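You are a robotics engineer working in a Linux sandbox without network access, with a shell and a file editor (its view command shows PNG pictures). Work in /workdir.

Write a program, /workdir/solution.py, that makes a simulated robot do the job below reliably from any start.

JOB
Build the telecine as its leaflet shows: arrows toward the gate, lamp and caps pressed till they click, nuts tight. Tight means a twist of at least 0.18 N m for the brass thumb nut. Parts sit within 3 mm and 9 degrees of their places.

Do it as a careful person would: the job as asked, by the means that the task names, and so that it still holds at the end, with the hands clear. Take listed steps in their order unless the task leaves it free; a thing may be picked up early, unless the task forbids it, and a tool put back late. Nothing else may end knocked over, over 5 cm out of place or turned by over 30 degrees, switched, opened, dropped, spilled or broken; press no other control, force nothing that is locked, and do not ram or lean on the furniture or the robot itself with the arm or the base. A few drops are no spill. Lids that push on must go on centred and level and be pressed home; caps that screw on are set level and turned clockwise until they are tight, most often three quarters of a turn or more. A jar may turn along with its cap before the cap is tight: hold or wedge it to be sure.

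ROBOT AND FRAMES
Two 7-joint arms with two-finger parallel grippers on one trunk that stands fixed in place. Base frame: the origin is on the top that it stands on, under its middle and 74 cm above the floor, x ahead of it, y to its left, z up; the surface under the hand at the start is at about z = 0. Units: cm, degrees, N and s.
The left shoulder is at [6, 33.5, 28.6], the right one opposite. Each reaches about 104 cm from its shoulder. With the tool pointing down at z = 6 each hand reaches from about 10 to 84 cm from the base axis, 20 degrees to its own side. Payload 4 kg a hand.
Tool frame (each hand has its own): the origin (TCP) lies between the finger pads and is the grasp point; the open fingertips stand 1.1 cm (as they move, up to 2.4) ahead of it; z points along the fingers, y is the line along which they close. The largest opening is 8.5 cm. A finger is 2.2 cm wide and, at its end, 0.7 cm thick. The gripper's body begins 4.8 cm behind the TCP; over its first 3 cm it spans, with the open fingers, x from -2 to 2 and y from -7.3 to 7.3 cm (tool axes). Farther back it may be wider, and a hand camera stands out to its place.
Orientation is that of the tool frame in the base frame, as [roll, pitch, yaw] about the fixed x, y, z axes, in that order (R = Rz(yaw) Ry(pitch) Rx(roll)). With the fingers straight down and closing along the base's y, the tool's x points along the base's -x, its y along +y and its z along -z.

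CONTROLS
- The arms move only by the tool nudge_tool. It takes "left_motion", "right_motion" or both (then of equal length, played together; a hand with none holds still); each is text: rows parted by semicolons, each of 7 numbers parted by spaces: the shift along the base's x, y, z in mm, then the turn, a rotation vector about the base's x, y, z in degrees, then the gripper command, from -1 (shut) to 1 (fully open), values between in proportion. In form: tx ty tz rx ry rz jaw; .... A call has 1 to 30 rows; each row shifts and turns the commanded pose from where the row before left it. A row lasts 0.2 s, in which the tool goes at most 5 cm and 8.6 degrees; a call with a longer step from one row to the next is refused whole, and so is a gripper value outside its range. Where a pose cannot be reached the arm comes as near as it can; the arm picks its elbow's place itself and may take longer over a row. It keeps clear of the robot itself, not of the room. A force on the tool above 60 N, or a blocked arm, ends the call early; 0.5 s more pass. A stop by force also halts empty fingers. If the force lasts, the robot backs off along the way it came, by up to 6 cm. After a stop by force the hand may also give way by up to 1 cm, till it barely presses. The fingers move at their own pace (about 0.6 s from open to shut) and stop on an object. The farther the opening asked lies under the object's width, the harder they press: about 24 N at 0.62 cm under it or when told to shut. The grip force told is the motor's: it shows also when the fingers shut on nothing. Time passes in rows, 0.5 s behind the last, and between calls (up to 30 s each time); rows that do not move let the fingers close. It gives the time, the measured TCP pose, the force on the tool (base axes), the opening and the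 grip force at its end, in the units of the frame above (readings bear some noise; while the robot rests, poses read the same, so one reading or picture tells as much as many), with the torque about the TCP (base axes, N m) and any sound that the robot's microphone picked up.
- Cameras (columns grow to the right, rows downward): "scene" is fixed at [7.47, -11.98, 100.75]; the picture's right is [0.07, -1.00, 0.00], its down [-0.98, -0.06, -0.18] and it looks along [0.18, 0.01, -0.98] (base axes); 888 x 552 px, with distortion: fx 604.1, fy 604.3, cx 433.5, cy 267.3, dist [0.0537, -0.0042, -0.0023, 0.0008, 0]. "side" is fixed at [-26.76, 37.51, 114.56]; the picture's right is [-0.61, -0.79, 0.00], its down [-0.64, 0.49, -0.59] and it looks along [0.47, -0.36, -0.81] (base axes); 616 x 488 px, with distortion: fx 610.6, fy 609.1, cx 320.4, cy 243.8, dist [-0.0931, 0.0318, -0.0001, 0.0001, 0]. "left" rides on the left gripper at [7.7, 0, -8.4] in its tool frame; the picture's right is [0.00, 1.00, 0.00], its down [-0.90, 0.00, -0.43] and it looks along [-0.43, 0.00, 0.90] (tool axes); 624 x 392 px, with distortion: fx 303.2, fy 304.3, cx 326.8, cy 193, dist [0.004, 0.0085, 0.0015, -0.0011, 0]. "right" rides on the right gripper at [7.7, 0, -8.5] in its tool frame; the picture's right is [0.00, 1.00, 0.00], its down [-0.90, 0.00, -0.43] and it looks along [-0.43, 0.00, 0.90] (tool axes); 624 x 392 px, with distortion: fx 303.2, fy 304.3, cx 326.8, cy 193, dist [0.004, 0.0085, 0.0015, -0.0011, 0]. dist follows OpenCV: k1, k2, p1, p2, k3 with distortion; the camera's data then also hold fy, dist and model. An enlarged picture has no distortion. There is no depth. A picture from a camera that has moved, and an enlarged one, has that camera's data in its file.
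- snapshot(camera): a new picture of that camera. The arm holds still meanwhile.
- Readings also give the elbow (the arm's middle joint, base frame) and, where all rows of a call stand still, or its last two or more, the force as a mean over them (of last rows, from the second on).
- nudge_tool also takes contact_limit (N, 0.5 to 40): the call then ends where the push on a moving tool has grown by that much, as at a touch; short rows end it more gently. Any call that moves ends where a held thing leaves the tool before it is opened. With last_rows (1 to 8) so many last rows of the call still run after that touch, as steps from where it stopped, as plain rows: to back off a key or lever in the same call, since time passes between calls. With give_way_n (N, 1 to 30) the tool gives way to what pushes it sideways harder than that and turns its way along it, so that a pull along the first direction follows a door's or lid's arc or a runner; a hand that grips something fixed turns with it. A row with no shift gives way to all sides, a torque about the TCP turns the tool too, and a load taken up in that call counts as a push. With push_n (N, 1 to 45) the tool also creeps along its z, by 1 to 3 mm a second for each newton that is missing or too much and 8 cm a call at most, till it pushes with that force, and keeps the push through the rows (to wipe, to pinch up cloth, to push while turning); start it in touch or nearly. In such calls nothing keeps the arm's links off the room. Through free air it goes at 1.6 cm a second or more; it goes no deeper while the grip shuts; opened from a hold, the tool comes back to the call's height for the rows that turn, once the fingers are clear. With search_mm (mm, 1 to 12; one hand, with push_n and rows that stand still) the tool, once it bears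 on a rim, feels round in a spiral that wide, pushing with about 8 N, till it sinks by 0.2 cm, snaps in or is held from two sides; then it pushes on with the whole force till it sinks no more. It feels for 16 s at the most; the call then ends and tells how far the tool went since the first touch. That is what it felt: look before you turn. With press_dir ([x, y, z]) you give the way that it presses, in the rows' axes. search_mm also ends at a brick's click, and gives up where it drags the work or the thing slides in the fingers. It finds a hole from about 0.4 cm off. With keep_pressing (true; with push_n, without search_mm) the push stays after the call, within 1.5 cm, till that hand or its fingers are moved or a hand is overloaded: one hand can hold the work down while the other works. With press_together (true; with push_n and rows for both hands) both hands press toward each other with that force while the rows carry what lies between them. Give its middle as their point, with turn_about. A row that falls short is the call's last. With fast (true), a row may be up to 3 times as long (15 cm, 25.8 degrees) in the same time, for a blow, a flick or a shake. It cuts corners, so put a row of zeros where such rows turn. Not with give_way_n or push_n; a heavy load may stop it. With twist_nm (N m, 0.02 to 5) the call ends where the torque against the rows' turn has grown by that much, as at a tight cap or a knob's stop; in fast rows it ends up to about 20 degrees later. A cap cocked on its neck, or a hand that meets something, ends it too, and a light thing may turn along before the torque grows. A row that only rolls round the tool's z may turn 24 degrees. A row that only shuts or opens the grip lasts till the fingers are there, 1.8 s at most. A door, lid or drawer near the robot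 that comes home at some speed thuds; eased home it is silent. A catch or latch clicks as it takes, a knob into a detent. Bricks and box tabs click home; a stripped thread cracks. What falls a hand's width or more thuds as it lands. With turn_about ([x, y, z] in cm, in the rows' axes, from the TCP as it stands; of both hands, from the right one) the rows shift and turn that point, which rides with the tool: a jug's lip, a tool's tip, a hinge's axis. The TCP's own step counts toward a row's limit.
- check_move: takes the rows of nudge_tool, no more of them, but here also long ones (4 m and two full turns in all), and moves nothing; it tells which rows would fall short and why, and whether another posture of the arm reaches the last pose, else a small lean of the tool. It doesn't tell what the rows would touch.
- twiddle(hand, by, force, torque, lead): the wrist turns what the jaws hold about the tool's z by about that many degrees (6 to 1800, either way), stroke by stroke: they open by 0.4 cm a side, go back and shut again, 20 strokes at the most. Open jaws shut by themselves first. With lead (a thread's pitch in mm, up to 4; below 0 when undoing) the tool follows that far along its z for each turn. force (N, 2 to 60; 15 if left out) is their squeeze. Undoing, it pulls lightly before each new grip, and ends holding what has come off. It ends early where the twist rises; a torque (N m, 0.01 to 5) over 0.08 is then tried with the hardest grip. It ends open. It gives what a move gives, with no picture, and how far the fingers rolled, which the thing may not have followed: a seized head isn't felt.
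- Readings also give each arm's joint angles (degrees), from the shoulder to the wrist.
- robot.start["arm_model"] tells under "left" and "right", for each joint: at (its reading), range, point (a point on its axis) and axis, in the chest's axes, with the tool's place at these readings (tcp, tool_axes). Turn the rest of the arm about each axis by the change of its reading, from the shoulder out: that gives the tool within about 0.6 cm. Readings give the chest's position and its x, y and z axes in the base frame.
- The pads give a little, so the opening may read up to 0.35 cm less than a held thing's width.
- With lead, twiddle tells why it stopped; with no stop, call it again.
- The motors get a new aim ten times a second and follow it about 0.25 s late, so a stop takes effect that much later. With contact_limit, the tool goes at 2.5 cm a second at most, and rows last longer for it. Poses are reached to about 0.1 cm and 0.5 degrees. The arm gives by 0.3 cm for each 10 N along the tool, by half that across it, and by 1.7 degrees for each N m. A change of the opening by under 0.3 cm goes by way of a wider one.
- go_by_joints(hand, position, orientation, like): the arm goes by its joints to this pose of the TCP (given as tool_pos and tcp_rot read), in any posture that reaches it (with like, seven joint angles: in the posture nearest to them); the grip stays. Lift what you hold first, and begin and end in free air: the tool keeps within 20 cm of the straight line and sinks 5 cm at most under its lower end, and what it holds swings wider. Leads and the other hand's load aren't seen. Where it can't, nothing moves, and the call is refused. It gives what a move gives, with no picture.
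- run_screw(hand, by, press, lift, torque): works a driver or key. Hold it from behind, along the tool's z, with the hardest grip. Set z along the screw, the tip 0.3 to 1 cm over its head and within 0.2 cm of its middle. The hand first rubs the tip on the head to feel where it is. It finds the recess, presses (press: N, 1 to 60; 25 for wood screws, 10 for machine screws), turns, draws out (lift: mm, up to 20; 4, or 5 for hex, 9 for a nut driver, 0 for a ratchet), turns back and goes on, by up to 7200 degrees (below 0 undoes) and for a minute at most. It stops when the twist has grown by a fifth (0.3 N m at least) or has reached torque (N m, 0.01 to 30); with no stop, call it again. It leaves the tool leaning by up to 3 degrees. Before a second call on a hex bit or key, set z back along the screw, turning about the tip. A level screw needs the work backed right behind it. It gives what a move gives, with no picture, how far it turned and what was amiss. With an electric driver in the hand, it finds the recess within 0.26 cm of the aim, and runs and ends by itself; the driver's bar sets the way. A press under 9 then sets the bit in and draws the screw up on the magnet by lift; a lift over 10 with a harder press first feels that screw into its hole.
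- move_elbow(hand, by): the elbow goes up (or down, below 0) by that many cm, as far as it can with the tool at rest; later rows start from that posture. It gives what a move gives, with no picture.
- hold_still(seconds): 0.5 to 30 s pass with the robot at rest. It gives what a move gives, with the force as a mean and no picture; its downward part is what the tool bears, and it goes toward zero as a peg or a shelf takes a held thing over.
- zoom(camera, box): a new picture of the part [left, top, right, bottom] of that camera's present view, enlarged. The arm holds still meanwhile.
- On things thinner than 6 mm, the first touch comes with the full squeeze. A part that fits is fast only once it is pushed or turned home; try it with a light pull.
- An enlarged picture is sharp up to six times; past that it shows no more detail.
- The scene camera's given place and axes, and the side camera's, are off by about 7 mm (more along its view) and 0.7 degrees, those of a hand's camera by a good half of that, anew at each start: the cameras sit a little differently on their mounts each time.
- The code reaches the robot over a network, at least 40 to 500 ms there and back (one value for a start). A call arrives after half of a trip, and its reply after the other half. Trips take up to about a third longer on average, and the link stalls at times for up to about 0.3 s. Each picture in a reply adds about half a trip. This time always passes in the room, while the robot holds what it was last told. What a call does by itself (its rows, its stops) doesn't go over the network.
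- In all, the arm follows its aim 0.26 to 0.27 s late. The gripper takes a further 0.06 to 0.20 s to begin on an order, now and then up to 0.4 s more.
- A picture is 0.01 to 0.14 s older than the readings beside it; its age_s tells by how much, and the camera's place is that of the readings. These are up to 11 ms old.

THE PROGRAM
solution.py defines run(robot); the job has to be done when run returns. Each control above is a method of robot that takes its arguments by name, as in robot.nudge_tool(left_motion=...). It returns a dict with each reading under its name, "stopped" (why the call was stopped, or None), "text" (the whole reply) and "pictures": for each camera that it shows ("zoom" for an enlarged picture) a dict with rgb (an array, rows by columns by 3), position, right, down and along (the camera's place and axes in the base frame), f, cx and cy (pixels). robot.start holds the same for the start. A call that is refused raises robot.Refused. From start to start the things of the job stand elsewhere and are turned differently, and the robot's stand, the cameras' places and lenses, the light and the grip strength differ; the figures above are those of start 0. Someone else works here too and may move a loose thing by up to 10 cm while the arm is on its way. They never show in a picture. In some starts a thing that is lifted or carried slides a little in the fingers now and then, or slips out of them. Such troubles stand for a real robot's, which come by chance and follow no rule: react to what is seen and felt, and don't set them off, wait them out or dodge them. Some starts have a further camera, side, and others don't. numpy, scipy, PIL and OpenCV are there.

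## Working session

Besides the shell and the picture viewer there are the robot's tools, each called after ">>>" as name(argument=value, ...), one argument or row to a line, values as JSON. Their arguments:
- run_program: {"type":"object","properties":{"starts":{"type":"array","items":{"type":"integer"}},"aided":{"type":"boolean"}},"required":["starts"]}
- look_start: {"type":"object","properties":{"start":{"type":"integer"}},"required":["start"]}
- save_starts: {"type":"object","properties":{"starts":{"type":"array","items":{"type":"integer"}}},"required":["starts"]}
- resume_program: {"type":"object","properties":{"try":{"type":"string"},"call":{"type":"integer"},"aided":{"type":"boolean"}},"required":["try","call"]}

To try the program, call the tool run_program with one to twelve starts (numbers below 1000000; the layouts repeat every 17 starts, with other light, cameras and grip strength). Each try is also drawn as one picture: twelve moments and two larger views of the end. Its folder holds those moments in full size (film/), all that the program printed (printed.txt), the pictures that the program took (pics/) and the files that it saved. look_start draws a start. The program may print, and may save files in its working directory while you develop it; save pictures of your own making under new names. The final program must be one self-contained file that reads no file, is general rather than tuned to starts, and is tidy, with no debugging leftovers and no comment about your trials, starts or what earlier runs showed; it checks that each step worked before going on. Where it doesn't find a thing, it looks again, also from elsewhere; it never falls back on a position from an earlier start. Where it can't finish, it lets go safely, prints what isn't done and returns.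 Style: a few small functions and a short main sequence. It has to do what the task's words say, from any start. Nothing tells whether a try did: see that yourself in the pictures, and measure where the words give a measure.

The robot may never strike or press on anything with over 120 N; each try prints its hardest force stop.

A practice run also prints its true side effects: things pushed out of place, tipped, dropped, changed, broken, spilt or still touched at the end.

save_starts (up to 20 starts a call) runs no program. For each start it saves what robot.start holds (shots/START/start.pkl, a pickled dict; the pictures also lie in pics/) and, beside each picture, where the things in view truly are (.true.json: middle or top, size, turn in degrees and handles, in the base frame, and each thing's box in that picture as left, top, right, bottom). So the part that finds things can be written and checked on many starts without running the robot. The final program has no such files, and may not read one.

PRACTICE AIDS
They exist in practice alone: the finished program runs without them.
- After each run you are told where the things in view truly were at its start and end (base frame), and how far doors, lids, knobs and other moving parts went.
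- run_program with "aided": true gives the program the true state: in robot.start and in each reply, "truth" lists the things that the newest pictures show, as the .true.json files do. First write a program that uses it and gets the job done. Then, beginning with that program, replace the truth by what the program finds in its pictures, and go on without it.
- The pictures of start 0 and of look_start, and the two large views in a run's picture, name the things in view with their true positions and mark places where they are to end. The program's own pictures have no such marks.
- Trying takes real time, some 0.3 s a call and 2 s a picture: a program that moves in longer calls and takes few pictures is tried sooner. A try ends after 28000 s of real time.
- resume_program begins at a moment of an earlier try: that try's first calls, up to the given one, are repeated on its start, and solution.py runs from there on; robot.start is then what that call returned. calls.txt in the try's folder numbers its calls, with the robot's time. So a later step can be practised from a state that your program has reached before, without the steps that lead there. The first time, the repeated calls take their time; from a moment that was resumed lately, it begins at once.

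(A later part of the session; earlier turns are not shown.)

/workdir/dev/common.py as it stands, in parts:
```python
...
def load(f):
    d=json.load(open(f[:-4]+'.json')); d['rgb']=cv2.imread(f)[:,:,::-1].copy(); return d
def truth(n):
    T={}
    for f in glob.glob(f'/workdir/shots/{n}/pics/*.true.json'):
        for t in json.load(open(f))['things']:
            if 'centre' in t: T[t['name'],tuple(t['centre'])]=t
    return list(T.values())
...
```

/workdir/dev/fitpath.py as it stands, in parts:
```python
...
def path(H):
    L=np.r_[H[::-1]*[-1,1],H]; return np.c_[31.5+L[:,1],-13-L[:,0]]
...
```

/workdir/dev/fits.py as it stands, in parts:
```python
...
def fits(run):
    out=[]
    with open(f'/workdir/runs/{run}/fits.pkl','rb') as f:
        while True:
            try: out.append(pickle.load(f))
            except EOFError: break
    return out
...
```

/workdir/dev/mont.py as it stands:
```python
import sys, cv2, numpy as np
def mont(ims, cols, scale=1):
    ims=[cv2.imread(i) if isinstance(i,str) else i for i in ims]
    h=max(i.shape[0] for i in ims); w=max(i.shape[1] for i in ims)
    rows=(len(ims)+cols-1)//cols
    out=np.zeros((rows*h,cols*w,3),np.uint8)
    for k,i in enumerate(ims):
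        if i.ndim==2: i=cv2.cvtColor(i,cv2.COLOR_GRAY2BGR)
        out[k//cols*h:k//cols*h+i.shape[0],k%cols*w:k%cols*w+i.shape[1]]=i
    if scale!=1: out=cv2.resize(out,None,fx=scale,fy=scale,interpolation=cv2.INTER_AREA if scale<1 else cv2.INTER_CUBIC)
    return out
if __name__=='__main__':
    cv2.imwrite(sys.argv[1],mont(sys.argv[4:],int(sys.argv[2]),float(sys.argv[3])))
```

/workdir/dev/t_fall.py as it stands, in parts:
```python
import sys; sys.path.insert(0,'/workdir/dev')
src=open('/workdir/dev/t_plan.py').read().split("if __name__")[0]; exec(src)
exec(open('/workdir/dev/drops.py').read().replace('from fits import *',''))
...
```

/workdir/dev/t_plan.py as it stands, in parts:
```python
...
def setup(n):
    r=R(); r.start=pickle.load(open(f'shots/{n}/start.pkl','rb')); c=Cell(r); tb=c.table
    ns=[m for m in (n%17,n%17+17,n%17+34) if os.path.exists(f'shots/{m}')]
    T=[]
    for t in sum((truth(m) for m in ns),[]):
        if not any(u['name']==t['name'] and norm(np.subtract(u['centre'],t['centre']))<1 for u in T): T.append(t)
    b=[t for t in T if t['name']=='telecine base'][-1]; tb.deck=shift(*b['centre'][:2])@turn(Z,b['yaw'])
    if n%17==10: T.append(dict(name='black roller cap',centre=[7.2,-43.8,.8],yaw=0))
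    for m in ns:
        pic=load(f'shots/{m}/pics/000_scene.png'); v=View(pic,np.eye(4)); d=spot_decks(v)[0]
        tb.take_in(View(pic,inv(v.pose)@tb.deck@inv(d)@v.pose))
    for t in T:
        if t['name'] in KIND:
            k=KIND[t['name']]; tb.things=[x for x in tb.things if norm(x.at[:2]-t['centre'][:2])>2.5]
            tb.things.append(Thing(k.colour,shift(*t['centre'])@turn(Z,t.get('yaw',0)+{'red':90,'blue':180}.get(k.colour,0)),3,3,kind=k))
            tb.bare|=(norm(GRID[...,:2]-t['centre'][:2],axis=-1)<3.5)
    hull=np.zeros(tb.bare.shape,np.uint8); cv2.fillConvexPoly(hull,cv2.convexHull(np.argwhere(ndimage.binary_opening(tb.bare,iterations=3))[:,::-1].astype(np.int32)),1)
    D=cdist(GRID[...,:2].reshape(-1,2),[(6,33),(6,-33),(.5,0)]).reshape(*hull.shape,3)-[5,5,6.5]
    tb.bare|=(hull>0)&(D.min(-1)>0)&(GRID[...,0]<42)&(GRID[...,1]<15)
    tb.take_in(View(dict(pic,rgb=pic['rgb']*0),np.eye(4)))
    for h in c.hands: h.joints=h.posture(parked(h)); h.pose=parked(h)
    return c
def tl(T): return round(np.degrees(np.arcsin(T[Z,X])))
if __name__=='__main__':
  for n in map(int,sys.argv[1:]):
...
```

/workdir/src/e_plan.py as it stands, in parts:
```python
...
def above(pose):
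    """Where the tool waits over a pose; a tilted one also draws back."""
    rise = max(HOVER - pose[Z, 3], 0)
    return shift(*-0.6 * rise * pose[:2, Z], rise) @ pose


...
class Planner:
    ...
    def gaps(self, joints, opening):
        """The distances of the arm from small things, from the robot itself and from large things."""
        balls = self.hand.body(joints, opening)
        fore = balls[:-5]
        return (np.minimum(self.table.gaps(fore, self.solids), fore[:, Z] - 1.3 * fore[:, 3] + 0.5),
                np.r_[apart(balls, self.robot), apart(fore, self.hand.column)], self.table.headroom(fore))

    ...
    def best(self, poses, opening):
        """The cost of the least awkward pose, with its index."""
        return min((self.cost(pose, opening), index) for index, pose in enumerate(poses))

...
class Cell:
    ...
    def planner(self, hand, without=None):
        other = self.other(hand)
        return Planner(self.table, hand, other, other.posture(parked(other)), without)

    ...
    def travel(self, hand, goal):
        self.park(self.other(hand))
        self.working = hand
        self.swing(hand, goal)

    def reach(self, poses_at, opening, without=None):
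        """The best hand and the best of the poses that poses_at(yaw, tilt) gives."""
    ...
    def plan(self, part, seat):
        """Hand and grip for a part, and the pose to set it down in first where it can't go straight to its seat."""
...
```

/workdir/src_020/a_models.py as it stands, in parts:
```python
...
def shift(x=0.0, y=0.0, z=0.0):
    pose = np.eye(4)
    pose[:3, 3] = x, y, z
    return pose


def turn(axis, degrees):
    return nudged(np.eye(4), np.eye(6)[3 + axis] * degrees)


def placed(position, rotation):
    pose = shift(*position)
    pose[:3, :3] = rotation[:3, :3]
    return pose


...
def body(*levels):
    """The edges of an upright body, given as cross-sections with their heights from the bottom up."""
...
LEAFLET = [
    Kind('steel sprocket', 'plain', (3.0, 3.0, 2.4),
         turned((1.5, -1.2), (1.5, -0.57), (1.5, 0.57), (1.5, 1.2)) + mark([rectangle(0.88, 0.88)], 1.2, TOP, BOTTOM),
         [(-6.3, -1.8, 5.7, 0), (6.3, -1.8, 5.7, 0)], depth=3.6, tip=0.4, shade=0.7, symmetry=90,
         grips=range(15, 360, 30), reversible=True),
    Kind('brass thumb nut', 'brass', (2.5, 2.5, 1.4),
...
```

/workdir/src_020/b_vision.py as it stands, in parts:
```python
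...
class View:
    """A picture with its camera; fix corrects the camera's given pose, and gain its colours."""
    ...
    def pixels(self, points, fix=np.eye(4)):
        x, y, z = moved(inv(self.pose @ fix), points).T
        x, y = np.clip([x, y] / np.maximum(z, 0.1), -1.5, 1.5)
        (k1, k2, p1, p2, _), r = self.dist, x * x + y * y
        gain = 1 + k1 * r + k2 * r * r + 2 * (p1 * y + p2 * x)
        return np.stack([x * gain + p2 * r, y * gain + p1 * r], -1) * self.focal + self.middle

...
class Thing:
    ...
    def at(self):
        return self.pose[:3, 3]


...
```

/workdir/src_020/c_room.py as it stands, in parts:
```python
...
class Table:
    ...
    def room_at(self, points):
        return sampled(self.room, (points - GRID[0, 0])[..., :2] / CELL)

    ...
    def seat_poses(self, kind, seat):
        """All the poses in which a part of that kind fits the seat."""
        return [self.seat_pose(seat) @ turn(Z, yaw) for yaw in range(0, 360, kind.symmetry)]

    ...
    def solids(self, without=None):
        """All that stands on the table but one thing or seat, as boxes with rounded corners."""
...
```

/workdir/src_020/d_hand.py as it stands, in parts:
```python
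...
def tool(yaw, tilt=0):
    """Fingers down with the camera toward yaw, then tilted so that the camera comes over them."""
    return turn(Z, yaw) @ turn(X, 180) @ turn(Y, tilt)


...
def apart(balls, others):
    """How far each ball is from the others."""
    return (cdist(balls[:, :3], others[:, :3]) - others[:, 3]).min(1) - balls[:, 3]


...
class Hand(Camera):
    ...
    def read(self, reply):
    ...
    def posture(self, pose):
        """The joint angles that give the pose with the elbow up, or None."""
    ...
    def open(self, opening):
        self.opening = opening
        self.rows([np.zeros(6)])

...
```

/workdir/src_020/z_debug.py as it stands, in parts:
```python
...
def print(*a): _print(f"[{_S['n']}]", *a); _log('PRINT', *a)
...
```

View /workdir/runs/020_start122/film.png

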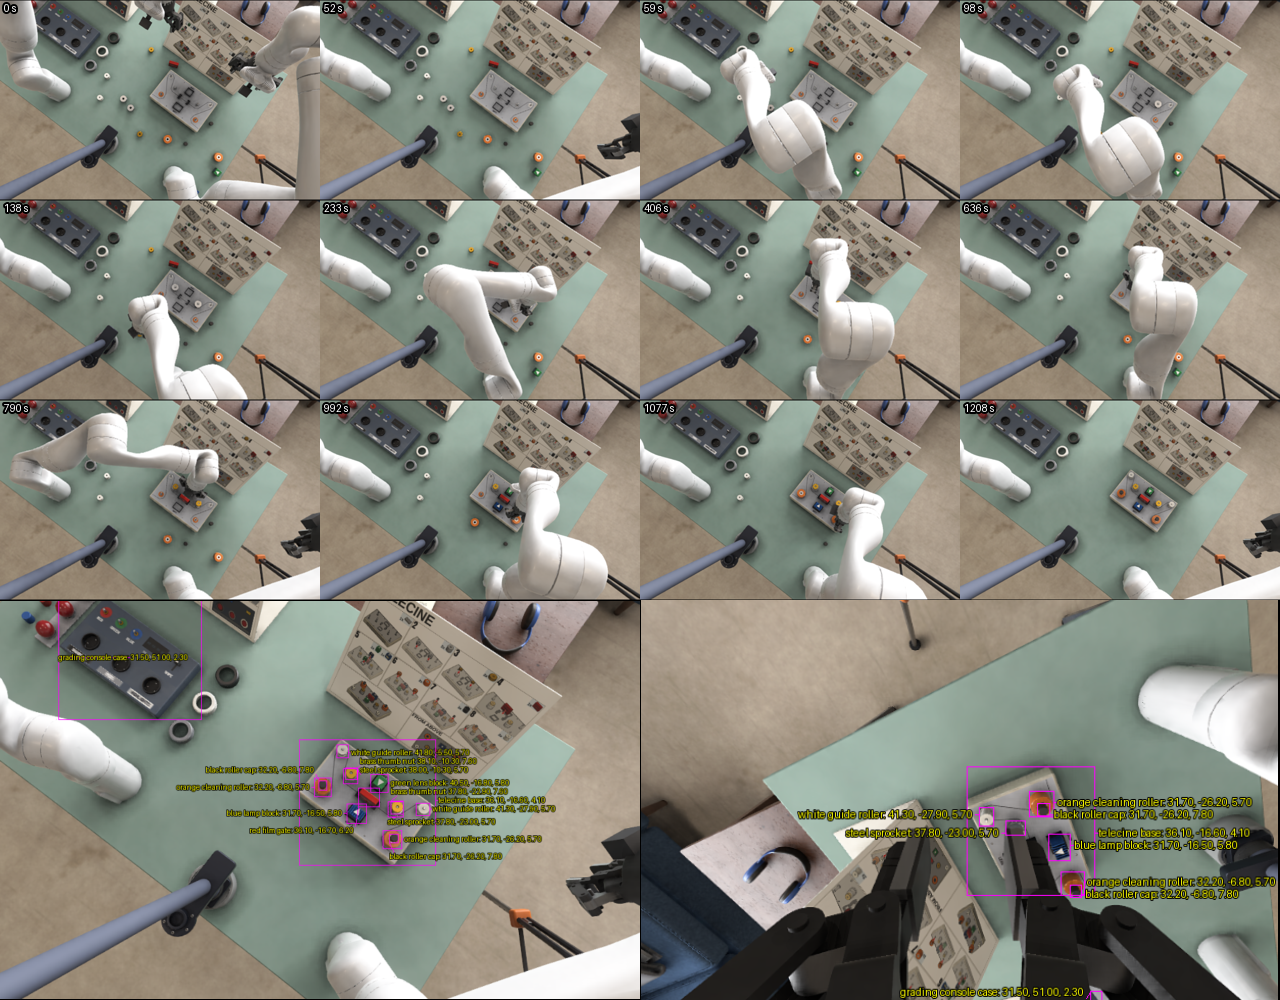

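```bash
cd /workdir && ls runs/020_start122 && ls runs/020_start122/pics | head -5 && ls runs/020_start122/pics | wc -l && cat > dev/tmp.py <<'E'
import pickle,glob,json
f=open('/workdir/runs/020_start122/fits.pkl','rb')
while True:
    try: d=pickle.load(f)
    except EOFError: break
    for t in d['truth'] or []:
        if 'tripod' in t['name']: print(d['n'],{k:v for k,v in t.items()})
E
python3 dev/tmp.py | cut -c1-300 | uniq | head -20; grep " r swing\|REFUSED" runs/020_start122/log.txt | sed 's/  */ /g' | cut -c1-200 | head -50
```

```text
calls.txt
film
film.png
fits.pkl
log.txt
pics
printed.txt
solution.py
000_left.json
000_left.png
000_right.json
000_right.png
000_scene.json
452
253 {'name': 'tripod pan bar', 'centre': [23.1, -81.1, 37.6], 'handles': [[12.2, -58.3, 32.8]], 'moves': 'turns', 'axis': [-0.98, -0.17, 0.0], 'pivot': [25.0, -85.0, 36.5], 'now': 0.0, 'shut_open': [-30.0, 30.0]}
270 {'name': 'tripod pan bar', 'centre': [23.1, -81.1, 37.6], 'handles': [[12.2, -58.3, 32.8]], 'moves': 'turns', 'axis': [-0.98, -0.17, 0.0], 'pivot': [25.0, -85.0, 36.5], 'now': 0.0, 'shut_open': [-30.0, 30.0]}
274 {'name': 'tripod pan bar', 'centre': [23.1, -81.1, 37.6], 'handles': [[12.2, -58.3, 32.8]], 'moves': 'turns', 'axis': [-0.98, -0.17, 0.0], 'pivot': [25.0, -85.0, 36.5], 'now': 0.0, 'shut_open': [-30.0, 30.0]}
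274 {'name': 'camera tripod', 'centre': [26.5, -93.4, -22.5], 'size': [62.9, 54.8, 103.0], 'yaw': -170.0, 'tilt': 0, 'foot_top_z': [-74.0, 29.0]}
304 {'name': 'tripod pan bar', 'centre': [23.1, -81.1, 37.6], 'handles': [[12.2, -58.3, 32.8]], 'moves': 'turns', 'axis': [-0.98, -0.17, 0.0], 'pivot': [25.0, -85.0, 36.5], 'now': 0.0, 'shut_open': [-30.0, 30.0]}
307 {'name': 'tripod pan bar', 'centre': [23.1, -81.1, 37.6], 'handles': [[12.2, -58.3, 32.8]], 'moves': 'turns', 'axis': [-0.98, -0.17, 0.0], 'pivot': [25.0, -85.0, 36.5], 'now': 0.0, 'shut_open': [-30.0, 30.0]}
319 {'name': 'tripod pan bar', 'centre': [23.1, -81.1, 37.6], 'handles': [[12.2, -58.3, 32.8]], 'moves': 'turns', 'axis': [-0.98, -0.17, 0.0], 'pivot': [25.0, -85.0, 36.5], 'now': 0.0, 'shut_open': [-30.0, 30.0]}
344 {'name': 'tripod pan bar', 'centre': [24.2, -80.7, 36.5], 'handles': [[19.3, -57.8, 25.7]], 'moves': 'turns', 'axis': [-1.0, 0.08, 0.0], 'pivot': [25.0, -85.0, 36.5], 'now': 14.8, 'shut_open': [-30.0, 30.0]}
350 {'name': 'tripod pan bar', 'centre': [24.2, -80.7, 36.5], 'handles': [[19.3, -57.8, 25.7]], 'moves': 'turns', 'axis': [-1.0, 0.08, 0.0], 'pivot': [25.0, -85.0, 36.5], 'now': 14.8, 'shut_open': [-30.0, 30.0]}
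409 {'name': 'tripod pan bar', 'centre': [24.2, -80.7, 36.5], 'handles': [[19.3, -57.8, 25.7]], 'moves': 'turns', 'axis': [-1.0, 0.08, 0.0], 'pivot': [25.0, -85.0, 36.5], 'now': 14.8, 'shut_open': [-30.0, 30.0]}
414 {'name': 'tripod pan bar', 'centre': [24.2, -80.7, 36.5], 'handles': [[19.3, -57.8, 25.7]], 'moves': 'turns', 'axis': [-1.0, 0.08, 0.0], 'pivot': [25.0, -85.0, 36.5], 'now': 14.8, 'shut_open': [-30.0, 30.0]}
430 {'name': 'tripod pan bar', 'centre': [24.2, -80.7, 36.5], 'handles': [[19.3, -57.8, 25.7]], 'moves': 'turns', 'axis': [-1.0, 0.08, 0.0], 'pivot': [25.0, -85.0, 36.5], 'now': 14.8, 'shut_open': [-30.0, 30.0]}
435 {'name': 'tripod pan bar', 'centre': [24.2, -80.7, 36.5], 'handles': [[19.3, -57.8, 25.7]], 'moves': 'turns', 'axis': [-1.0, 0.08, 0.0], 'pivot': [25.0, -85.0, 36.5], 'now': 14.8, 'shut_open': [-30.0, 30.0]}
439 {'name': 'camera tripod', 'centre': [26.5, -93.4, -22.5], 'size': [62.9, 54.8, 103.0], 'yaw': -170.0, 'tilt': 0, 'foot_top_z': [-74.0, 29.0]}
468 {'name': 'tripod pan bar', 'centre': [24.2, -80.7, 36.5], 'handles': [[19.3, -57.8, 25.7]], 'moves': 'turns', 'axis': [-1.0, 0.08, 0.0], 'pivot': [25.0, -85.0, 36.5], 'now': 14.8, 'shut_open': [-30.0, 30.0]}
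472 {'name': 'tripod pan bar', 'centre': [24.2, -80.7, 36.5], 'handles': [[19.3, -57.8, 25.7]], 'moves': 'turns', 'axis': [-1.0, 0.08, 0.0], 'pivot': [25.0, -85.0, 36.5], 'now': 14.8, 'shut_open': [-30.0, 30.0]}
478 {'name': 'tripod pan bar', 'centre': [24.2, -80.7, 36.5], 'handles': [[19.3, -57.8, 25.7]], 'moves': 'turns', 'axis': [-1.0, 0.08, 0.0], 'pivot': [25.0, -85.0, 36.5], 'now': 14.8, 'shut_open': [-30.0, 30.0]}
481 {'name': 'tripod pan bar', 'centre': [24.2, -80.7, 36.5], 'handles': [[19.3, -57.8, 25.7]], 'moves': 'turns', 'axis': [-1.0, 0.08, 0.0], 'pivot': [25.0, -85.0, 36.5], 'now': 14.8, 'shut_open': [-30.0, 30.0]}
489 {'name': 'tripod pan bar', 'centre': [24.2, -80.7, 36.5], 'handles': [[19.3, -57.8, 25.7]], 'moves': 'turns', 'axis': [-1.0, 0.08, 0.0], 'pivot': [25.0, -85.0, 36.5], 'now': 14.8, 'shut_open': [-30.0, 30.0]}
541 {'name': 'tripod pan bar', 'centre': [24.2, -80.7, 36.5], 'handles': [[19.3, -57.8, 25.7]], 'moves': 'turns', 'axis': [-1.0, 0.08, 0.0], 'pivot': [25.0, -85.0, 36.5], 'now': 14.8, 'shut_open': [-30.0, 30.0]}
[1 13] . r swing/swing [34.99, -46.51, 44.96] [179.9, -0.1, -115.0] F [-0.3, 0.7, 1.4] w 8.53 0.0 q[-32. 2. -8. 79. 0. 100. -90.]
[5 29] . r swing/swing [35.19, -22.78, 19.97] [179.8, 0.0, -59.7] F [0.2, 0.1, 0.7] w 8.53 0.1 q[ 18. 8. -2. 119. 0. 52. -79.]
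[7 31] . r swing/swing [35.33, -8.7, 20.03] [179.8, 0.2, -14.6] F [-0.1, 0.3, -0.9] w 8.53 0.0 q[ 39. 17. -0. 108. 0. 56. -54.]
[9 36] . r swing/swing [35.19, -22.78, 20.01] [179.9, 0.0, 30.3] F [-1.2, -0.1, -0.3] w 8.53 0.0 q[ 17. 8. -3. 119. 0. 52. 11.]
[11 38] . r swing/swing [35.38, -8.75, 19.99] [180.0, 0.4, 75.7] F [-0.1, 0.0, -1.4] w 8.53 0.1 q[ 38. 17. -2. 107. 1. 56. 35.]
[13 41] . r swing/swing [35.2, -15.8, 20.0] [179.9, 0.0, 120.5] F [-0.5, -0.8, 0.8] w 8.53 0.1 q[ 27. 12. -4. 115. 1. 53. 89.]
[15 52] . r swing/swing [35.02, -46.5, 44.96] [-179.8, 0.1, -114.9] F [0.0, -0.3, -0.2] w 8.53 0.1 q[-10. 1. 16. 80. -0. 100. -89.]
[20 58] . r swing/swing [20.3, 6.57, 14.95] [179.9, -0.3, -15.0] F [-0.5, -0.3, 0.2] w 8.53 0.1 q[ 70. 26. -1. 105. 1. 49. -86.]
[25 63] . r swing/swing [20.39, 6.39, 14.96] [179.9, 0.0, 30.8] F [-0.3, -0.3, 0.2] w 5.01 0.0 q[ 69. 26. -1. 105. 1. 49. -40.]
[35 77] . r swing/swing [37.8, -22.92, 15.01] [179.7, -0.1, -76.5] F [0.1, -0.4, -1.1] w 3.07 42.3 q[ 19. 16. 2. 120. -1. 43. -93.]
[52 94] . r swing/swing [18.89, 0.99, 14.98] [-179.9, 0.0, -14.8] F [-0.3, 0.5, -0.7] w 3.86 0.0 q[ 68. 20. -1. 116. 0. 45. -84.]
[57 98] . r swing/swing [18.95, 1.07, 14.95] [180.0, 0.1, 7.9] F [0.5, 0.8, -0.3] w 5.05 0.0 q[ 67. 20. -3. 115. 1. 45. -62.]
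[67 111] . r swing/swing [38.08, -10.27, 15.01] [179.8, -0.1, -76.3] F [-0.1, 0.2, -2.4] w 3.09 41.7 q[ 36. 23. 1. 110. -0. 47. -111.]
[88 132] . r swing/swing [11.79, -9.67, 14.97] [-179.8, -0.3, -30.0] F [-0.1, 0.4, 0.9] w 3.82 0.1 q[ 74. 6. -2. 135. 1. 39. -107.]
[93 138] . r swing/swing [13.42, -9.98, 14.96] [179.8, 9.8, -12.9] F [0.4, 0.0, -0.6] w 5.02 0.1 q[ 59. 8. -1. 134. -14. 42. -62.]
[103 151] . r swing/swing [38.3, -23.75, 14.96] [180.0, 10.1, -61.0] F [0.9, -0.8, -0.9] w 2.56 41.3 q[ 9. 19. 2. 118. -14. 48. -58.]
[119 164] . r swing/swing [37.77, -22.91, 15.03] [179.9, -0.1, -45.0] F [-0.5, 0.4, 0.3] w 3.35 0.2 q[ 19. 16. 2. 121. -0. 43. -62.]
[128 250] . r swing/swing [37.75, -22.95, 30.03] [179.3, -0.6, 144.7] F [0.3, 0.3, 0.1] w 3.91 0.1 q[ 18. 4. 1. 103. -1. 72. 129.]
[129 263] . r swing/swing [37.77, -22.95, 15.04] [-179.8, 0.0, -89.9] F [-0.1, 1.1, 0.0] w 3.91 0.1 q[ 19. 16. 2. 121. -0. 43. -107.]
[136 336] . r swing/swing [37.76, -22.97, 15.05] [179.9, 0.2, -90.2] F [-0.5, 1.1, 0.0] w 3.87 0.0 q[ 18. 16. 1. 121. -1. 43. -107.]
[144 389] . r swing/swing [47.9, 10.48, 14.95] [179.9, 0.0, -75.1] F [0.1, -0.4, 0.0] w 3.91 0.1 q[ 46. 47. 1. 63. -1. 69. -120.]
[149 392] . r swing/swing [48.16, 10.69, 15.05] [179.9, 0.1, -84.3] F [0.2, -0.5, -0.2] w 5.01 0.1 q[ 46. 48. 1. 62. -1. 70. -129.]
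[159 405] . r swing/swing [38.1, -10.39, 15.04] [-180.0, 0.2, -76.1] F [-0.4, 0.6, -0.7] w 2.55 41.4 q[ 35. 23. -0. 110. -0. 47. -111.]
[185 425] . r swing/swing [38.09, -10.32, 15.02] [179.9, 0.2, -74.9] F [-0.6, -0.3, -0.7] w 3.39 0.1 q[ 35. 23. 0. 110. -0. 47. -110.]
[192 498] . r swing/swing [38.13, -10.35, 15.02] [-179.9, 0.1, -74.9] F [-0.2, 0.5, 0.0] w 3.84 0.1 q[ 35. 23. 1. 110. -0. 47. -109.]
[209 578] . r swing/swing [38.1, -10.36, 14.98] [-179.8, 0.1, -75.1] F [0.3, 0.4, 0.2] w 3.88 0.1 q[ 36. 23. 1. 110. -0. 47. -110.]
[217 642] . r swing/swing [48.47, -2.56, 15.01] [-180.0, 0.1, 59.8] F [0.0, 0.1, -1.1] w 3.94 0.0 q[34. 37. -2. 84. 2. 59. 23.]
[222 647] . r swing/swing [48.23, -2.66, 15.0] [179.8, 0.1, 108.2] F [0.5, -0.1, -0.6] w 4.99 0.0 q[35. 37. -1. 85. 1. 58. 72.]
[232 659] . r swing/swing [36.09, -16.65, 15.0] [-180.0, 0.1, 88.6] F [-0.5, 0.3, -0.5] w 1.41 41.8 q[ 30. 17. 2. 119. -1. 44. 61.]
[249 676] . r swing/swing [18.86, -46.84, 14.98] [-179.9, 0.0, 60.1] F [1.1, -0.5, 0.7] w 2.18 0.0 q[-36. -1. 11. 143. 0. 38. 107.]
[254 683] . r swing/swing [18.91, -46.85, 30.04] [-179.9, 0.0, 60.1] F [-0.5, 0.3, 0.2] w 4.99 0.1 q[-46. -16. 1. 121. 0. 75. 107.]
[255 694] . r swing/swing [35.0, -46.47, 44.97] [-180.0, -0.2, -114.9] F [0.2, -0.5, -0.5] w 4.99 0.0 q[-33. 2. -9. 79. 0. 100. -90.]
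[330 819] . r swing/swing [3.1, -45.09, 30.0] [179.9, 19.9, -150.0] F [-0.7, -0.3, 0.1] w 4.99 0.0 q[-120. -12. 4. 122. -8. 88. -25.]
[331 822] . r swing/swing [3.12, -45.07, 14.97] [179.8, 20.2, -150.0] F [-0.3, 0.0, 0.4] w 4.99 0.0 q[-118. 6. 8. 142. -11. 52. -16.]
[336 829] . r swing/swing [7.73, -43.93, 31.03] [173.7, 33.8, -73.9] F [0.3, -0.8, 0.6] w 4.99 0.1 q[-86. 0. -16. 116. 4. 98. -3.]
[337 833] . r swing/swing [12.35, -42.85, 15.03] [-179.9, 50.0, 6.7] F [-0.9, 0.3, 0.6] w 4.99 0.1 q[-14. 30. 0. 132. 17. 67. 7.]
[340 836] . r swing/swing [8.21, -44.91, 15.0] [-179.9, 19.8, -30.1] F [0.4, 0.2, 0.0] w 4.99 0.1 q[-53. 5. 4. 142. 11. 51. 19.]
[345 843] . r swing/swing [10.26, -44.82, 23.02] [-178.8, 34.9, -19.7] F [-0.8, 0.3, -0.3] w 4.99 0.0 q[-44. 7. -2. 127. 12. 79. 16.]
[346 845] . r swing/swing [12.32, -44.66, 14.97] [179.6, 50.2, -10.1] F [-0.3, 0.5, 0.4] w 4.99 0.2 q[-28. 32. 0. 127. 15. 70. 7.]
[356 861] . r swing/swing [27.23, -21.33, 15.0] [174.0, 42.8, -28.0] F [0.6, -0.4, -0.5] w 2.41 41.8 q[ 5. 34. -1. 111. -17. 75. -22.]
[357 864] . r swing/swing [42.04, 1.77, 15.01] [-179.3, 50.1, -29.8] F [-0.2, 0.6, -0.6] w 2.41 42.1 q[ 21. 56. -2. 68. -36. 91. -41.]
[365 878] . r swing/swing [36.52, 5.04, 15.03] [-179.8, 0.0, 15.0] F [0.2, 0.7, -0.1] w 3.21 0.0 q[ 52. 33. 1. 92. -1. 55. -35.]
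[370 883] . r swing/swing [36.4, 5.18, 15.0] [-179.9, 0.0, 58.7] F [0.8, -0.5, 0.4] w 5.01 0.1 q[50. 33. -2. 92. 1. 55. 6.]
[380 896] . r swing/swing [31.82, -16.61, 14.96] [-179.8, 0.2, -1.5] F [-0.5, -0.1, -0.8] w 3.39 41.8 q[ 32. 14. -0. 125. -0. 42. -33.]
[396 909] . r swing/swing [31.69, -16.53, 15.0] [-179.9, 0.1, 0.1] F [1.1, 0.3, -0.4] w 4.23 0.1 q[ 32. 13. -1. 125. 0. 42. -32.]
[404 922] . r swing/swing [35.0, -46.5, 45.01] [179.7, -0.1, -115.0] F [0.6, 0.4, 0.5] w 4.98 0.1 q[-16. 1. 9. 79. -0. 100. -90.]
[426 955] . r swing/swing [24.42, -43.81, 15.03] [179.9, -0.2, -134.9] F [-0.5, 0.2, -0.6] w 4.98 0.0 q[ -19. 2. 12. 139. -1. 38. -103.]
[431 965] . r swing/swing [25.83, -43.01, 15.0] [179.9, 10.0, 29.0] F [0.5, 0.3, -0.4] w 4.98 0.1 q[-18. 8. -1. 133. 10. 46. 38.]
[441 978] . r swing/swing [32.38, -25.45, 15.01] [179.8, 9.7, 43.7] F [0.3, 0.0, -0.2] w 3.79 41.7 q[ 20. 16. -0. 123. 5. 50. 20.]
[458 995] . r swing/swing [20.24, -12.04, 14.94] [-180.0, -0.1, 74.7] F [-0.4, 0.3, -0.2] w 4.55 0.1 q[ 56. 8. 0. 133. -0. 39. 20.]
```

```bash
cd /workdir && cat dev/common.py | head -40; ls runs/020_start122/pics | grep png | tr '\n' ' ' | cut -c1-3000; python3 - <<'E'
import json,glob
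for f in sorted(glob.glob('/workdir/shots/*/pics/*.true.json'),key=lambda f:int(f.split('/')[3])):
    d=json.load(open(f)); d=d if isinstance(d,list) else d.get('things',d)
    for t in d:
        if 'pan bar' in t['name']: print(int(f.split('/')[3])%17,f.split('/')[3],f.split('/')[-1],t.get('handles'),t.get('box'))
E
```

```text
import sys,json,glob,pickle,time,os,cv2,numpy as np
sys.path.insert(0,'/workdir/dev')
np.set_printoptions(suppress=True,precision=2,linewidth=200)
for _f in sorted(glob.glob('/workdir/src/[a-y]_*.py')): exec(compile(open(_f).read(),_f,'exec'))
from mont import mont
def load(f):
    d=json.load(open(f[:-4]+'.json')); d['rgb']=cv2.imread(f)[:,:,::-1].copy(); return d
def truth(n):
    T={}
    for f in glob.glob(f'/workdir/shots/{n}/pics/*.true.json'):
        for t in json.load(open(f))['things']:
            if 'centre' in t: T[t['name'],tuple(t['centre'])]=t
    return list(T.values())
def yaw_of(T): return np.degrees(np.arctan2(T[1,0],T[0,0]))
KIND={k.name:k for k in LEAFLET}
def K(s): return next(k for k in LEAFLET if s in k.name)
def draw(view,edges,pose,im=None,col=(255,0,255),text=None):
    im=np.ascontiguousarray(view.rgb[:,:,::-1]).astype(np.uint8) if im is None else im
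    for p in view.outline(edges,pose)[1]: cv2.circle(im,tuple(int(v) for v in p*16),16,col,-1,cv2.LINE_AA,4)
    if text: cv2.putText(im,text,(5,25),0,.8,(0,255,255),2)
    return im
000_left.png 000_right.png 000_scene.png 000_side.png 005_scene.png 006_zoom.png 008_right.png 011_right.png 013_right.png 016_right.png 018_right.png 021_scene.png 022_zoom.png 023_scene.png 024_scene.png 029_right.png 030_zoom.png 035_right.png 036_zoom.png 040_right.png 041_zoom.png 046_right.png 047_right.png 048_zoom.png 050_right.png 051_zoom.png 059_right.png 060_zoom.png 061_scene.png 065_right.png 066_zoom.png 071_right.png 072_zoom.png 076_right.png 077_zoom.png 082_right.png 083_right.png 084_zoom.png 086_right.png 087_zoom.png 100_right.png 101_zoom.png 102_scene.png 106_right.png 107_zoom.png 112_right.png 113_zoom.png 117_right.png 118_zoom.png 122_right.png 123_right.png 124_zoom.png 127_right.png 128_zoom.png 136_right.png 137_zoom.png 167_scene.png 171_right.png 172_zoom.png 176_right.png 177_zoom.png 180_right.png 181_zoom.png 185_right.png 186_right.png 188_zoom.png 190_right.png 191_zoom.png 208_right.png 209_zoom.png 245_scene.png 249_right.png 250_zoom.png 254_right.png 255_zoom.png 258_right.png 259_zoom.png 263_right.png 264_right.png 265_zoom.png 267_right.png 268_zoom.png 275_right.png 276_zoom.png 277_scene.png 281_right.png 282_zoom.png 286_left.png 288_left.png 291_left.png 293_left.png 295_left.png 299_left.png 300_zoom.png 303_left.png 304_zoom.png 315_scene.png 319_left.png 320_zoom.png 324_left.png 325_zoom.png 328_left.png 329_zoom.png 333_left.png 334_left.png 335_zoom.png 337_left.png 338_zoom.png 350_left.png 351_zoom.png 352_scene.png 358_left.png 359_zoom.png 366_right.png 367_zoom.png 371_scene.png 375_right.png 376_zoom.png 381_right.png 382_zoom.png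 385_right.png 386_zoom.png 396_scene.png 400_right.png 401_zoom.png 405_right.png 406_zoom.png 409_right.png 410_zoom.png 414_right.png 415_right.png 416_zoom.png 418_right.png 419_zoom.png 426_right.png 427_zoom.png 435_scene.png 440_left.png 441_zoom.png 445_left.png 446_zoom.png 452_scene.png 456_left.png 461_right.png 462_zoom.png 466_right.png 467_zoom.png 470_right.png 471_zoom.png 475_right.png 476_right.png 477_zoom.png 479_right.png 480_zoom.png 487_right.png 488_zoom.png 489_scene.png 493_right.png 494_zoom.png 499_left.png 500_zoom.png 503_left.png 504_zoom.png 508_left.png 509_left.png 510_zoom.png 512_left.png 513_zoom.png 520_left.png 521_zoom.png 522_scene.png 527_right.png 528_zoom.png 532_right.png 533_zoom.png 536_right.png 537_zoom.png 541_right.png 542_right.png 543_zoom.png 545_right.png 546_zoom.png 553_right.png 554_zoom.png 562_scene.png 566_right.png 567_zoom.png 572_left.png 573_zoom.png 576_left.png 577_zoom.png 581_left.png 582_left.png 583_zoom.png 585_left.png 586_zoom.png 593_left.png 594_zoom.png 602_scene.png 606_left.png 607_zoom.png 612_right.png 613_zoom.png 616_right.png 617_zoom.png 621_right.png 622_right.png 623_zoom.png 625_right.png 626_zoom.png 633_right.png 634_zoom.png 635_scene.png 639_right.png 640_zoom.png 644_right.png 645_zoom.png 648_right.png 649_zoom.png 653_right.png 654_right.png 655_zoom.png 657_right.png
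5 5 000_side.true.json [[12.2, -78.3, 32.8]] [225, 350, 348, 505]
5 5 000_scene.true.json [[12.2, -78.3, 32.8]] None
5 5 000_right.true.json [[12.2, -78.3, 32.8]] [-2, 54, 122, 178]
5 5 000_left.true.json [[12.2, -78.3, 32.8]] None
10 10 000_side.true.json [[12.2, -58.3, 32.8]] [517, 5, 556, 45]
10 10 000_scene.true.json [[12.2, -58.3, 32.8]] [749, 324, 912, 371]
10 10 000_right.true.json [[12.2, -58.3, 32.8]] None
10 10 000_left.true.json [[12.2, -58.3, 32.8]] None
4 21 000_side.true.json [[12.2, -68.3, 32.8]] [29, 84, 168, 103]
4 21 000_scene.true.json [[12.2, -68.3, 32.8]] [753, -30, 883, 182]
4 21 000_right.true.json [[12.2, -68.3, 32.8]] None
4 21 000_left.true.json [[12.2, -68.3, 32.8]] None
5 22 000_side.true.json [[12.2, -78.3, 32.8]] [510, -5, 578, 134]
5 22 000_scene.true.json [[12.2, -78.3, 32.8]] [453, -23, 460, -17]
5 22 000_right.true.json [[12.2, -78.3, 32.8]] [-3, 48, 110, 169]
5 22 000_left.true.json [[12.2, -78.3, 32.8]] None
```

```bash
cd /workdir && cat > dev/tmp.py <<'E'
exec(open('/workdir/dev/common.py').read())
ims=[]
for f in ('023_scene','281_right','366_right','299_left'):
    p=load(f'runs/020_start122/pics/{f}.png'); v=View(p,np.eye(4)); im=p['rgb'][:,:,::-1].copy()
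    a,b=np.array([12.2,-58.3,32.8]),np.array([25.,-85,36.5])
    for q,c in ((a,(255,0,255)),(b,(0,0,255)),(a+(0,5,0),(255,255,0)),((12,-50,0),(0,255,0))):
        cv2.circle(im,tuple(int(x) for x in v.pixels(np.array(q,float))),3,c,-1)
    ims.append(cv2.resize(im,(780,490)))
cv2.imwrite('view/t.png',np.vstack([np.hstack(ims[:2]),np.hstack(ims[2:])]))
E
python3 dev/tmp.py
```

```text
(no output)
```

View /workdir/view/t.png

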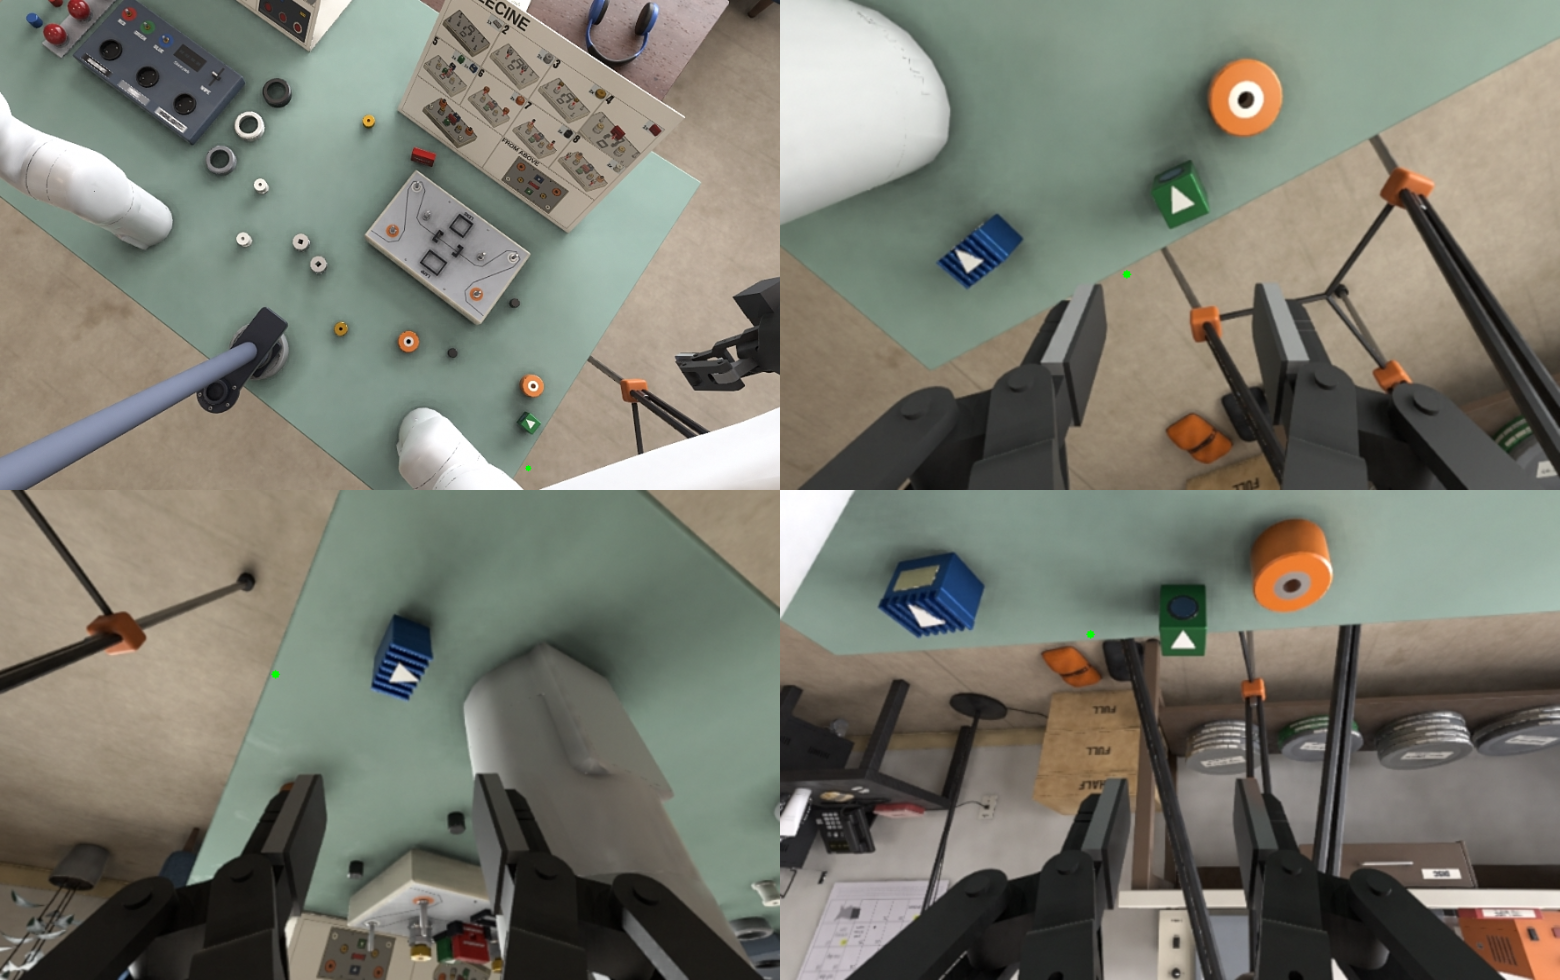

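```bash
cd /workdir && cat > dev/tmp.py <<'E'
exec(open('/workdir/dev/common.py').read())
ims=[]
for f,dy in (('10/pics/000_scene',0),('5/pics/000_side',-20),('21/pics/000_scene',-10),('5/pics/000_right',-20)):
    p=load(f'shots/{f}.png'); v=View(p,np.eye(4)); im=p['rgb'][:,:,::-1].copy()
    a,b=np.array([12.2,-58.3+dy,32.8]),np.array([25.,-85+dy,36.5])
    for q,c in ((a,(255,0,255)),(b,(0,0,255)),(a+(0,5,0),(255,255,0)),((12,-50+dy,0),(0,255,0))):
        cv2.circle(im,tuple(int(x) for x in v.pixels(np.array(q,float))),2,c,-1)
    ims.append(cv2.resize(im,(780,490)))
cv2.imwrite('view/t.png',np.vstack([np.hstack(ims[:2]),np.hstack(ims[2:])]))
E
python3 dev/tmp.py
```

```text
(no output)
```

View /workdir/view/t.png

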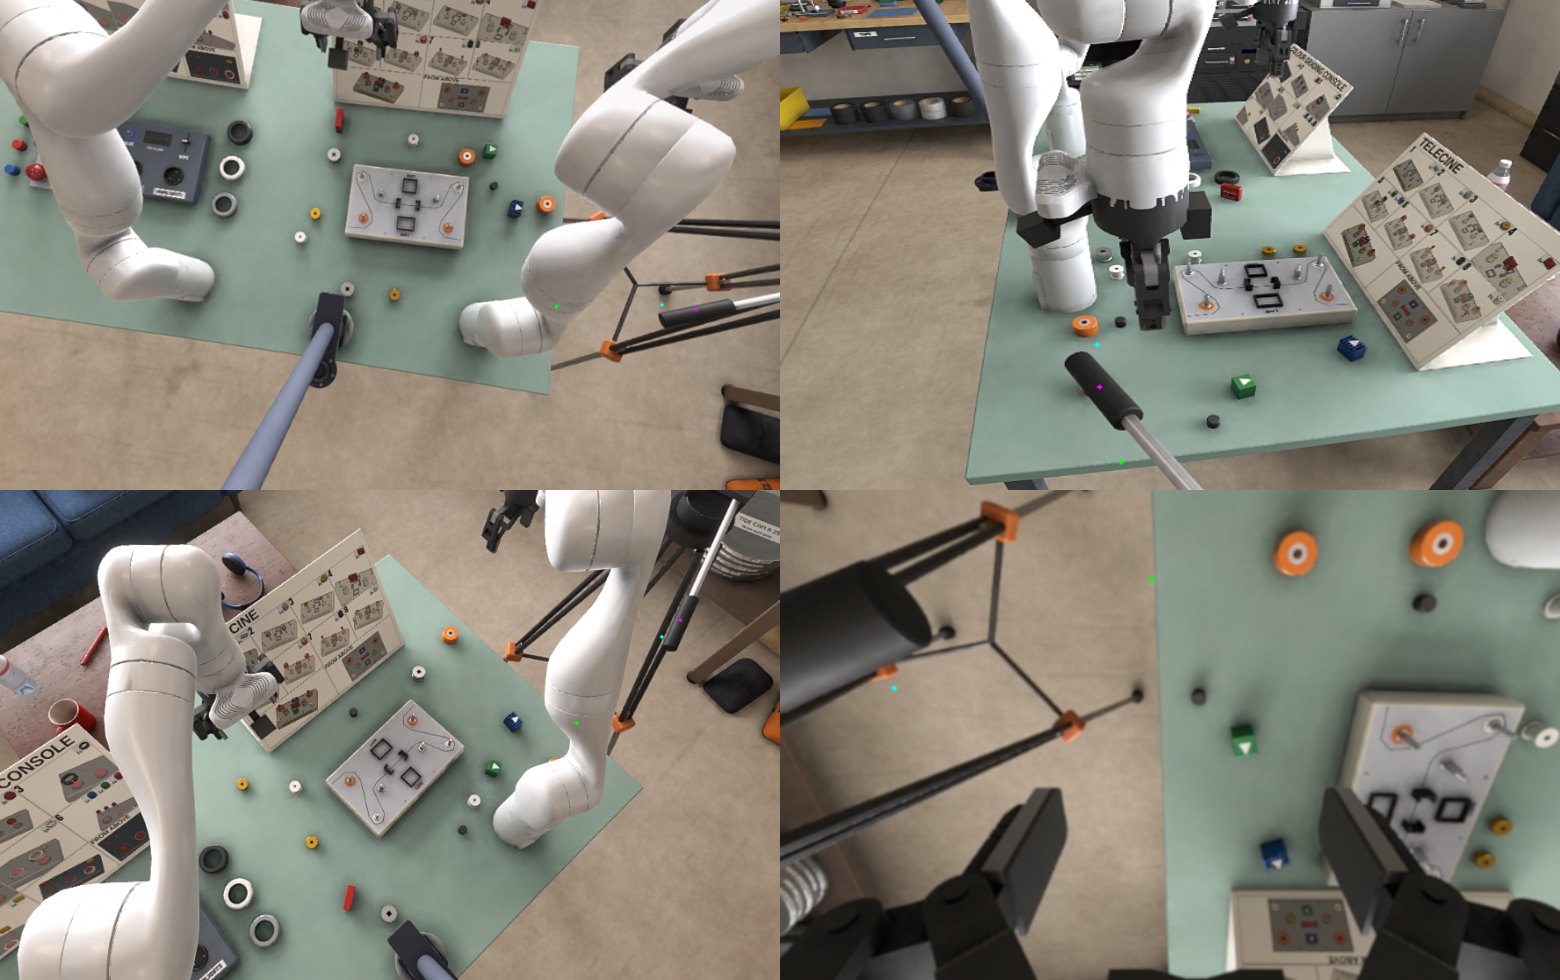

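```bash
cd /workdir && grep -c REFUSED runs/01[5-9]*/log.txt runs/020*/log.txt | grep -v ":0"; grep -h REFUSED runs/01[5-9]*/log.txt runs/020*/log.txt | cut -c1-400 | head; cat > dev/t_sim.py <<'E'
"""Kinematic rehearsal with close looks; reports least distance to tripod bar. usage: t_sim.py jitter layouts..."""
import sys
src=open('/workdir/dev/t_plan.py').read().split("if __name__")[0]; exec(src)
from multiprocessing import Pool
def sim(arg):
    n,seed=arg; rng=np.random.default_rng(seed*100+n); t0=time.time()
    c=setup(n); tb=c.table; c.robot.Refused=KeyError
    T=sum((truth(m) for m in (n,n+17,n+34) if os.path.exists(f'shots/{m}')),[])
    off=next((np.subtract(t['centre'][:2],ref) for nm,ref in (('black trackball ring',(42,29.5)),('grading console case',(31.5,51))) for t in T if t['name']==nm))
    bar=np.c_[np.linspace((11.5,-54.3,32.2),(17,-85,37),30)+(*off,0),np.full(30,1.4)]
    S=dict(least=(99,''),legs=0,swings=0,what=''); out=[]
    def note(h,qs,op):
        for q in qs: S['least']=min(S['least'],(round(apart(h.body(q,op),bar).min(),1),S['what']))
    for h in c.hands:
        h.calibrated=True; h.width=5
        def swing(pose,h=h):
            q=h.posture(pose); note(h,np.linspace(h.joints,q,25),5); h.joints,h.pose=q,pose; S['legs']+=1
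        h.swing=swing
    def hov(h,pose):
        S['swings']+=1; c.travel(h,above(pose)); note(h,[h.posture(p) for p in np.linspace(pose,above(pose),6)],5)
    if seed:
        for x in [x for x in tb.things if x.kind]:
            for _ in range(30):
                p=x.at+np.r_[rng.uniform(-9,9,2),0] if seed%2 else np.r_[off+(rng.uniform(0,30),rng.uniform(-47,-35)),x.at[2]]
                if tb.room_at(p[None])[0]>2.5 and tb.gaps(np.r_[p,2][None],tb.solids(x))[0]>1.5 and (seed%2 or rng.random()<.05): x.pose=placed(p,turn(Z,rng.uniform(0,360))); break
    for k in LEAFLET:
        for seat in k.seats:
            ps=[x for x in tb.things if x.kind is k]
            if not ps: continue
            p=ps[0]; fails=0
            while fails<6:
                S['what']=k.name.split()[0]+str(p.at[:2].round())
                try:
                    h,pose=c.reach(lambda yaw,tilt: above(shift(*p.at)@tool(yaw,tilt)),5); hov(h,pose)
                    h,g,goal=c.plan(p,seat); hov(h,p.pose@g)
                    goals=tb.seat_poses(k,seat) if goal is None else [goal]
                    cost,i=c.planner(h,p).best([x@g for x in goals],4); hov(h,goals[i]@g)
                    if goal is None: break
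                    p.pose=goal; out.append('>')
                except Setback as e:
                    fails+=1+5*('no hand' in str(e)); out.append(f"[{S['what']}: {e}]")
            tb.things.remove(p); tb.seated.append((k,seat))
    return f"{n} s{seed} bar {S['least']} swings {S['swings']} legs {S['legs']} {time.time()-t0:.0f}s "+''.join(out)
if __name__=='__main__':
    seeds=list(map(int,sys.argv[1].split(','))); ns=list(map(int,sys.argv[2:])) or range(17)
    for r in Pool(2).imap(sim,[(n,s) for s in seeds for n in ns]): print(r.replace('np.float64',''),flush=True)
E
timeout 570 python3 dev/t_sim.py 0,2
```

```text
runs/016_start118/log.txt:5
runs/017_start4/log.txt:1
runs/020_start120/log.txt:1
[687 1492]   REFUSED go_by_joints {'hand': 'right', 'position': array([46.4, -5.7, 15. ]), 'orientation': array([179.9,  19.7, -75. ]), 'like': array([ 21.8,  32. ,   0. ,  97.8, -25.6,  50.8, -80.4])} it found no way there; nothing moved
[855 1823]   REFUSED go_by_joints {'hand': 'left', 'position': array([38., 33., 45.]), 'orientation': array([180.,   0.,  90.]), 'like': array([ -0. ,   1.4,   0. ,  78.9,  -0. ,  99.7, -90. ])} it found no way there; nothing moved
[856 1823]   REFUSED go_by_joints {'hand': 'left', 'position': array([33.7, 17. , 45. ]), 'orientation': array([180.,   0.,  60.]), 'like': array([ 30. ,   1.4,   0. ,  78.9,  -0. ,  99.7, -90. ])} it found no way there; nothing moved
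[857 1823]   REFUSED go_by_joints {'hand': 'left', 'position': array([33.7, 49. , 45. ]), 'orientation': array([180.,   0., 120.]), 'like': array([-30. ,   1.4,   0. ,  78.9,  -0. ,  99.7, -90. ])} it found no way there; nothing moved
[880 1888]   REFUSED go_by_joints {'hand': 'left', 'position': array([47.5,  4.9, 15. ]), 'orientation': array([-180. ,  -60.1, -105.1]), 'like': array([  2.6,  48. ,   0. ,  98.7, -63.1,  71.7, 145.7])} it found no way there; nothing moved
[146 233]   REFUSED go_by_joints {'hand': 'right', 'position': array([31.7, 10.1, 15. ]), 'orientation': array([179.8, -59.9, -14.8]), 'like': array([  90.2,   49.1,    0. ,   95.4,   60.3,   74. , -144.3])} it found no way there; nothing moved
[310 859]   REFUSED go_by_joints {'hand': 'right', 'position': array([33.6,  8.5, 15. ]), 'orientation': array([179.6, -59.9, -14.8]), 'like': array([  87.9,   48. ,    0. ,   98.6,   62.4,   71.9, -145.4])} it found no way there; nothing moved
0 s0 bar ((15.7), 'blue[ 38. -41.]') swings 39 legs 42 13s 
1 s0 bar ((10.3), 'orange[ 39. -30.]') swings 39 legs 46 14s 
2 s0 bar ((10.7), 'orange[ 19. -39.]') swings 39 legs 44 14s 
3 s0 bar ((0.7), 'blue[  6. -44.]') swings 45 legs 56 20s >>
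4 s0 bar ((1.9), 'orange[  9. -48.]') swings 42 legs 46 15s >
5 s0 bar ((5.8), 'orange[  9. -56.]') swings 51 legs 53 35s >>>>
6 s0 bar ((11.7), 'black[ 28. -28.]') swings 39 legs 46 12s 
7 s0 bar ((9.4), 'blue[ 40. -35.]') swings 39 legs 48 13s 
8 s0 bar ((10.1), 'orange[ 25. -34.]') swings 39 legs 45 13s 
9 s0 bar ((9.9), 'black[ 31. -33.]') swings 39 legs 43 12s 
```

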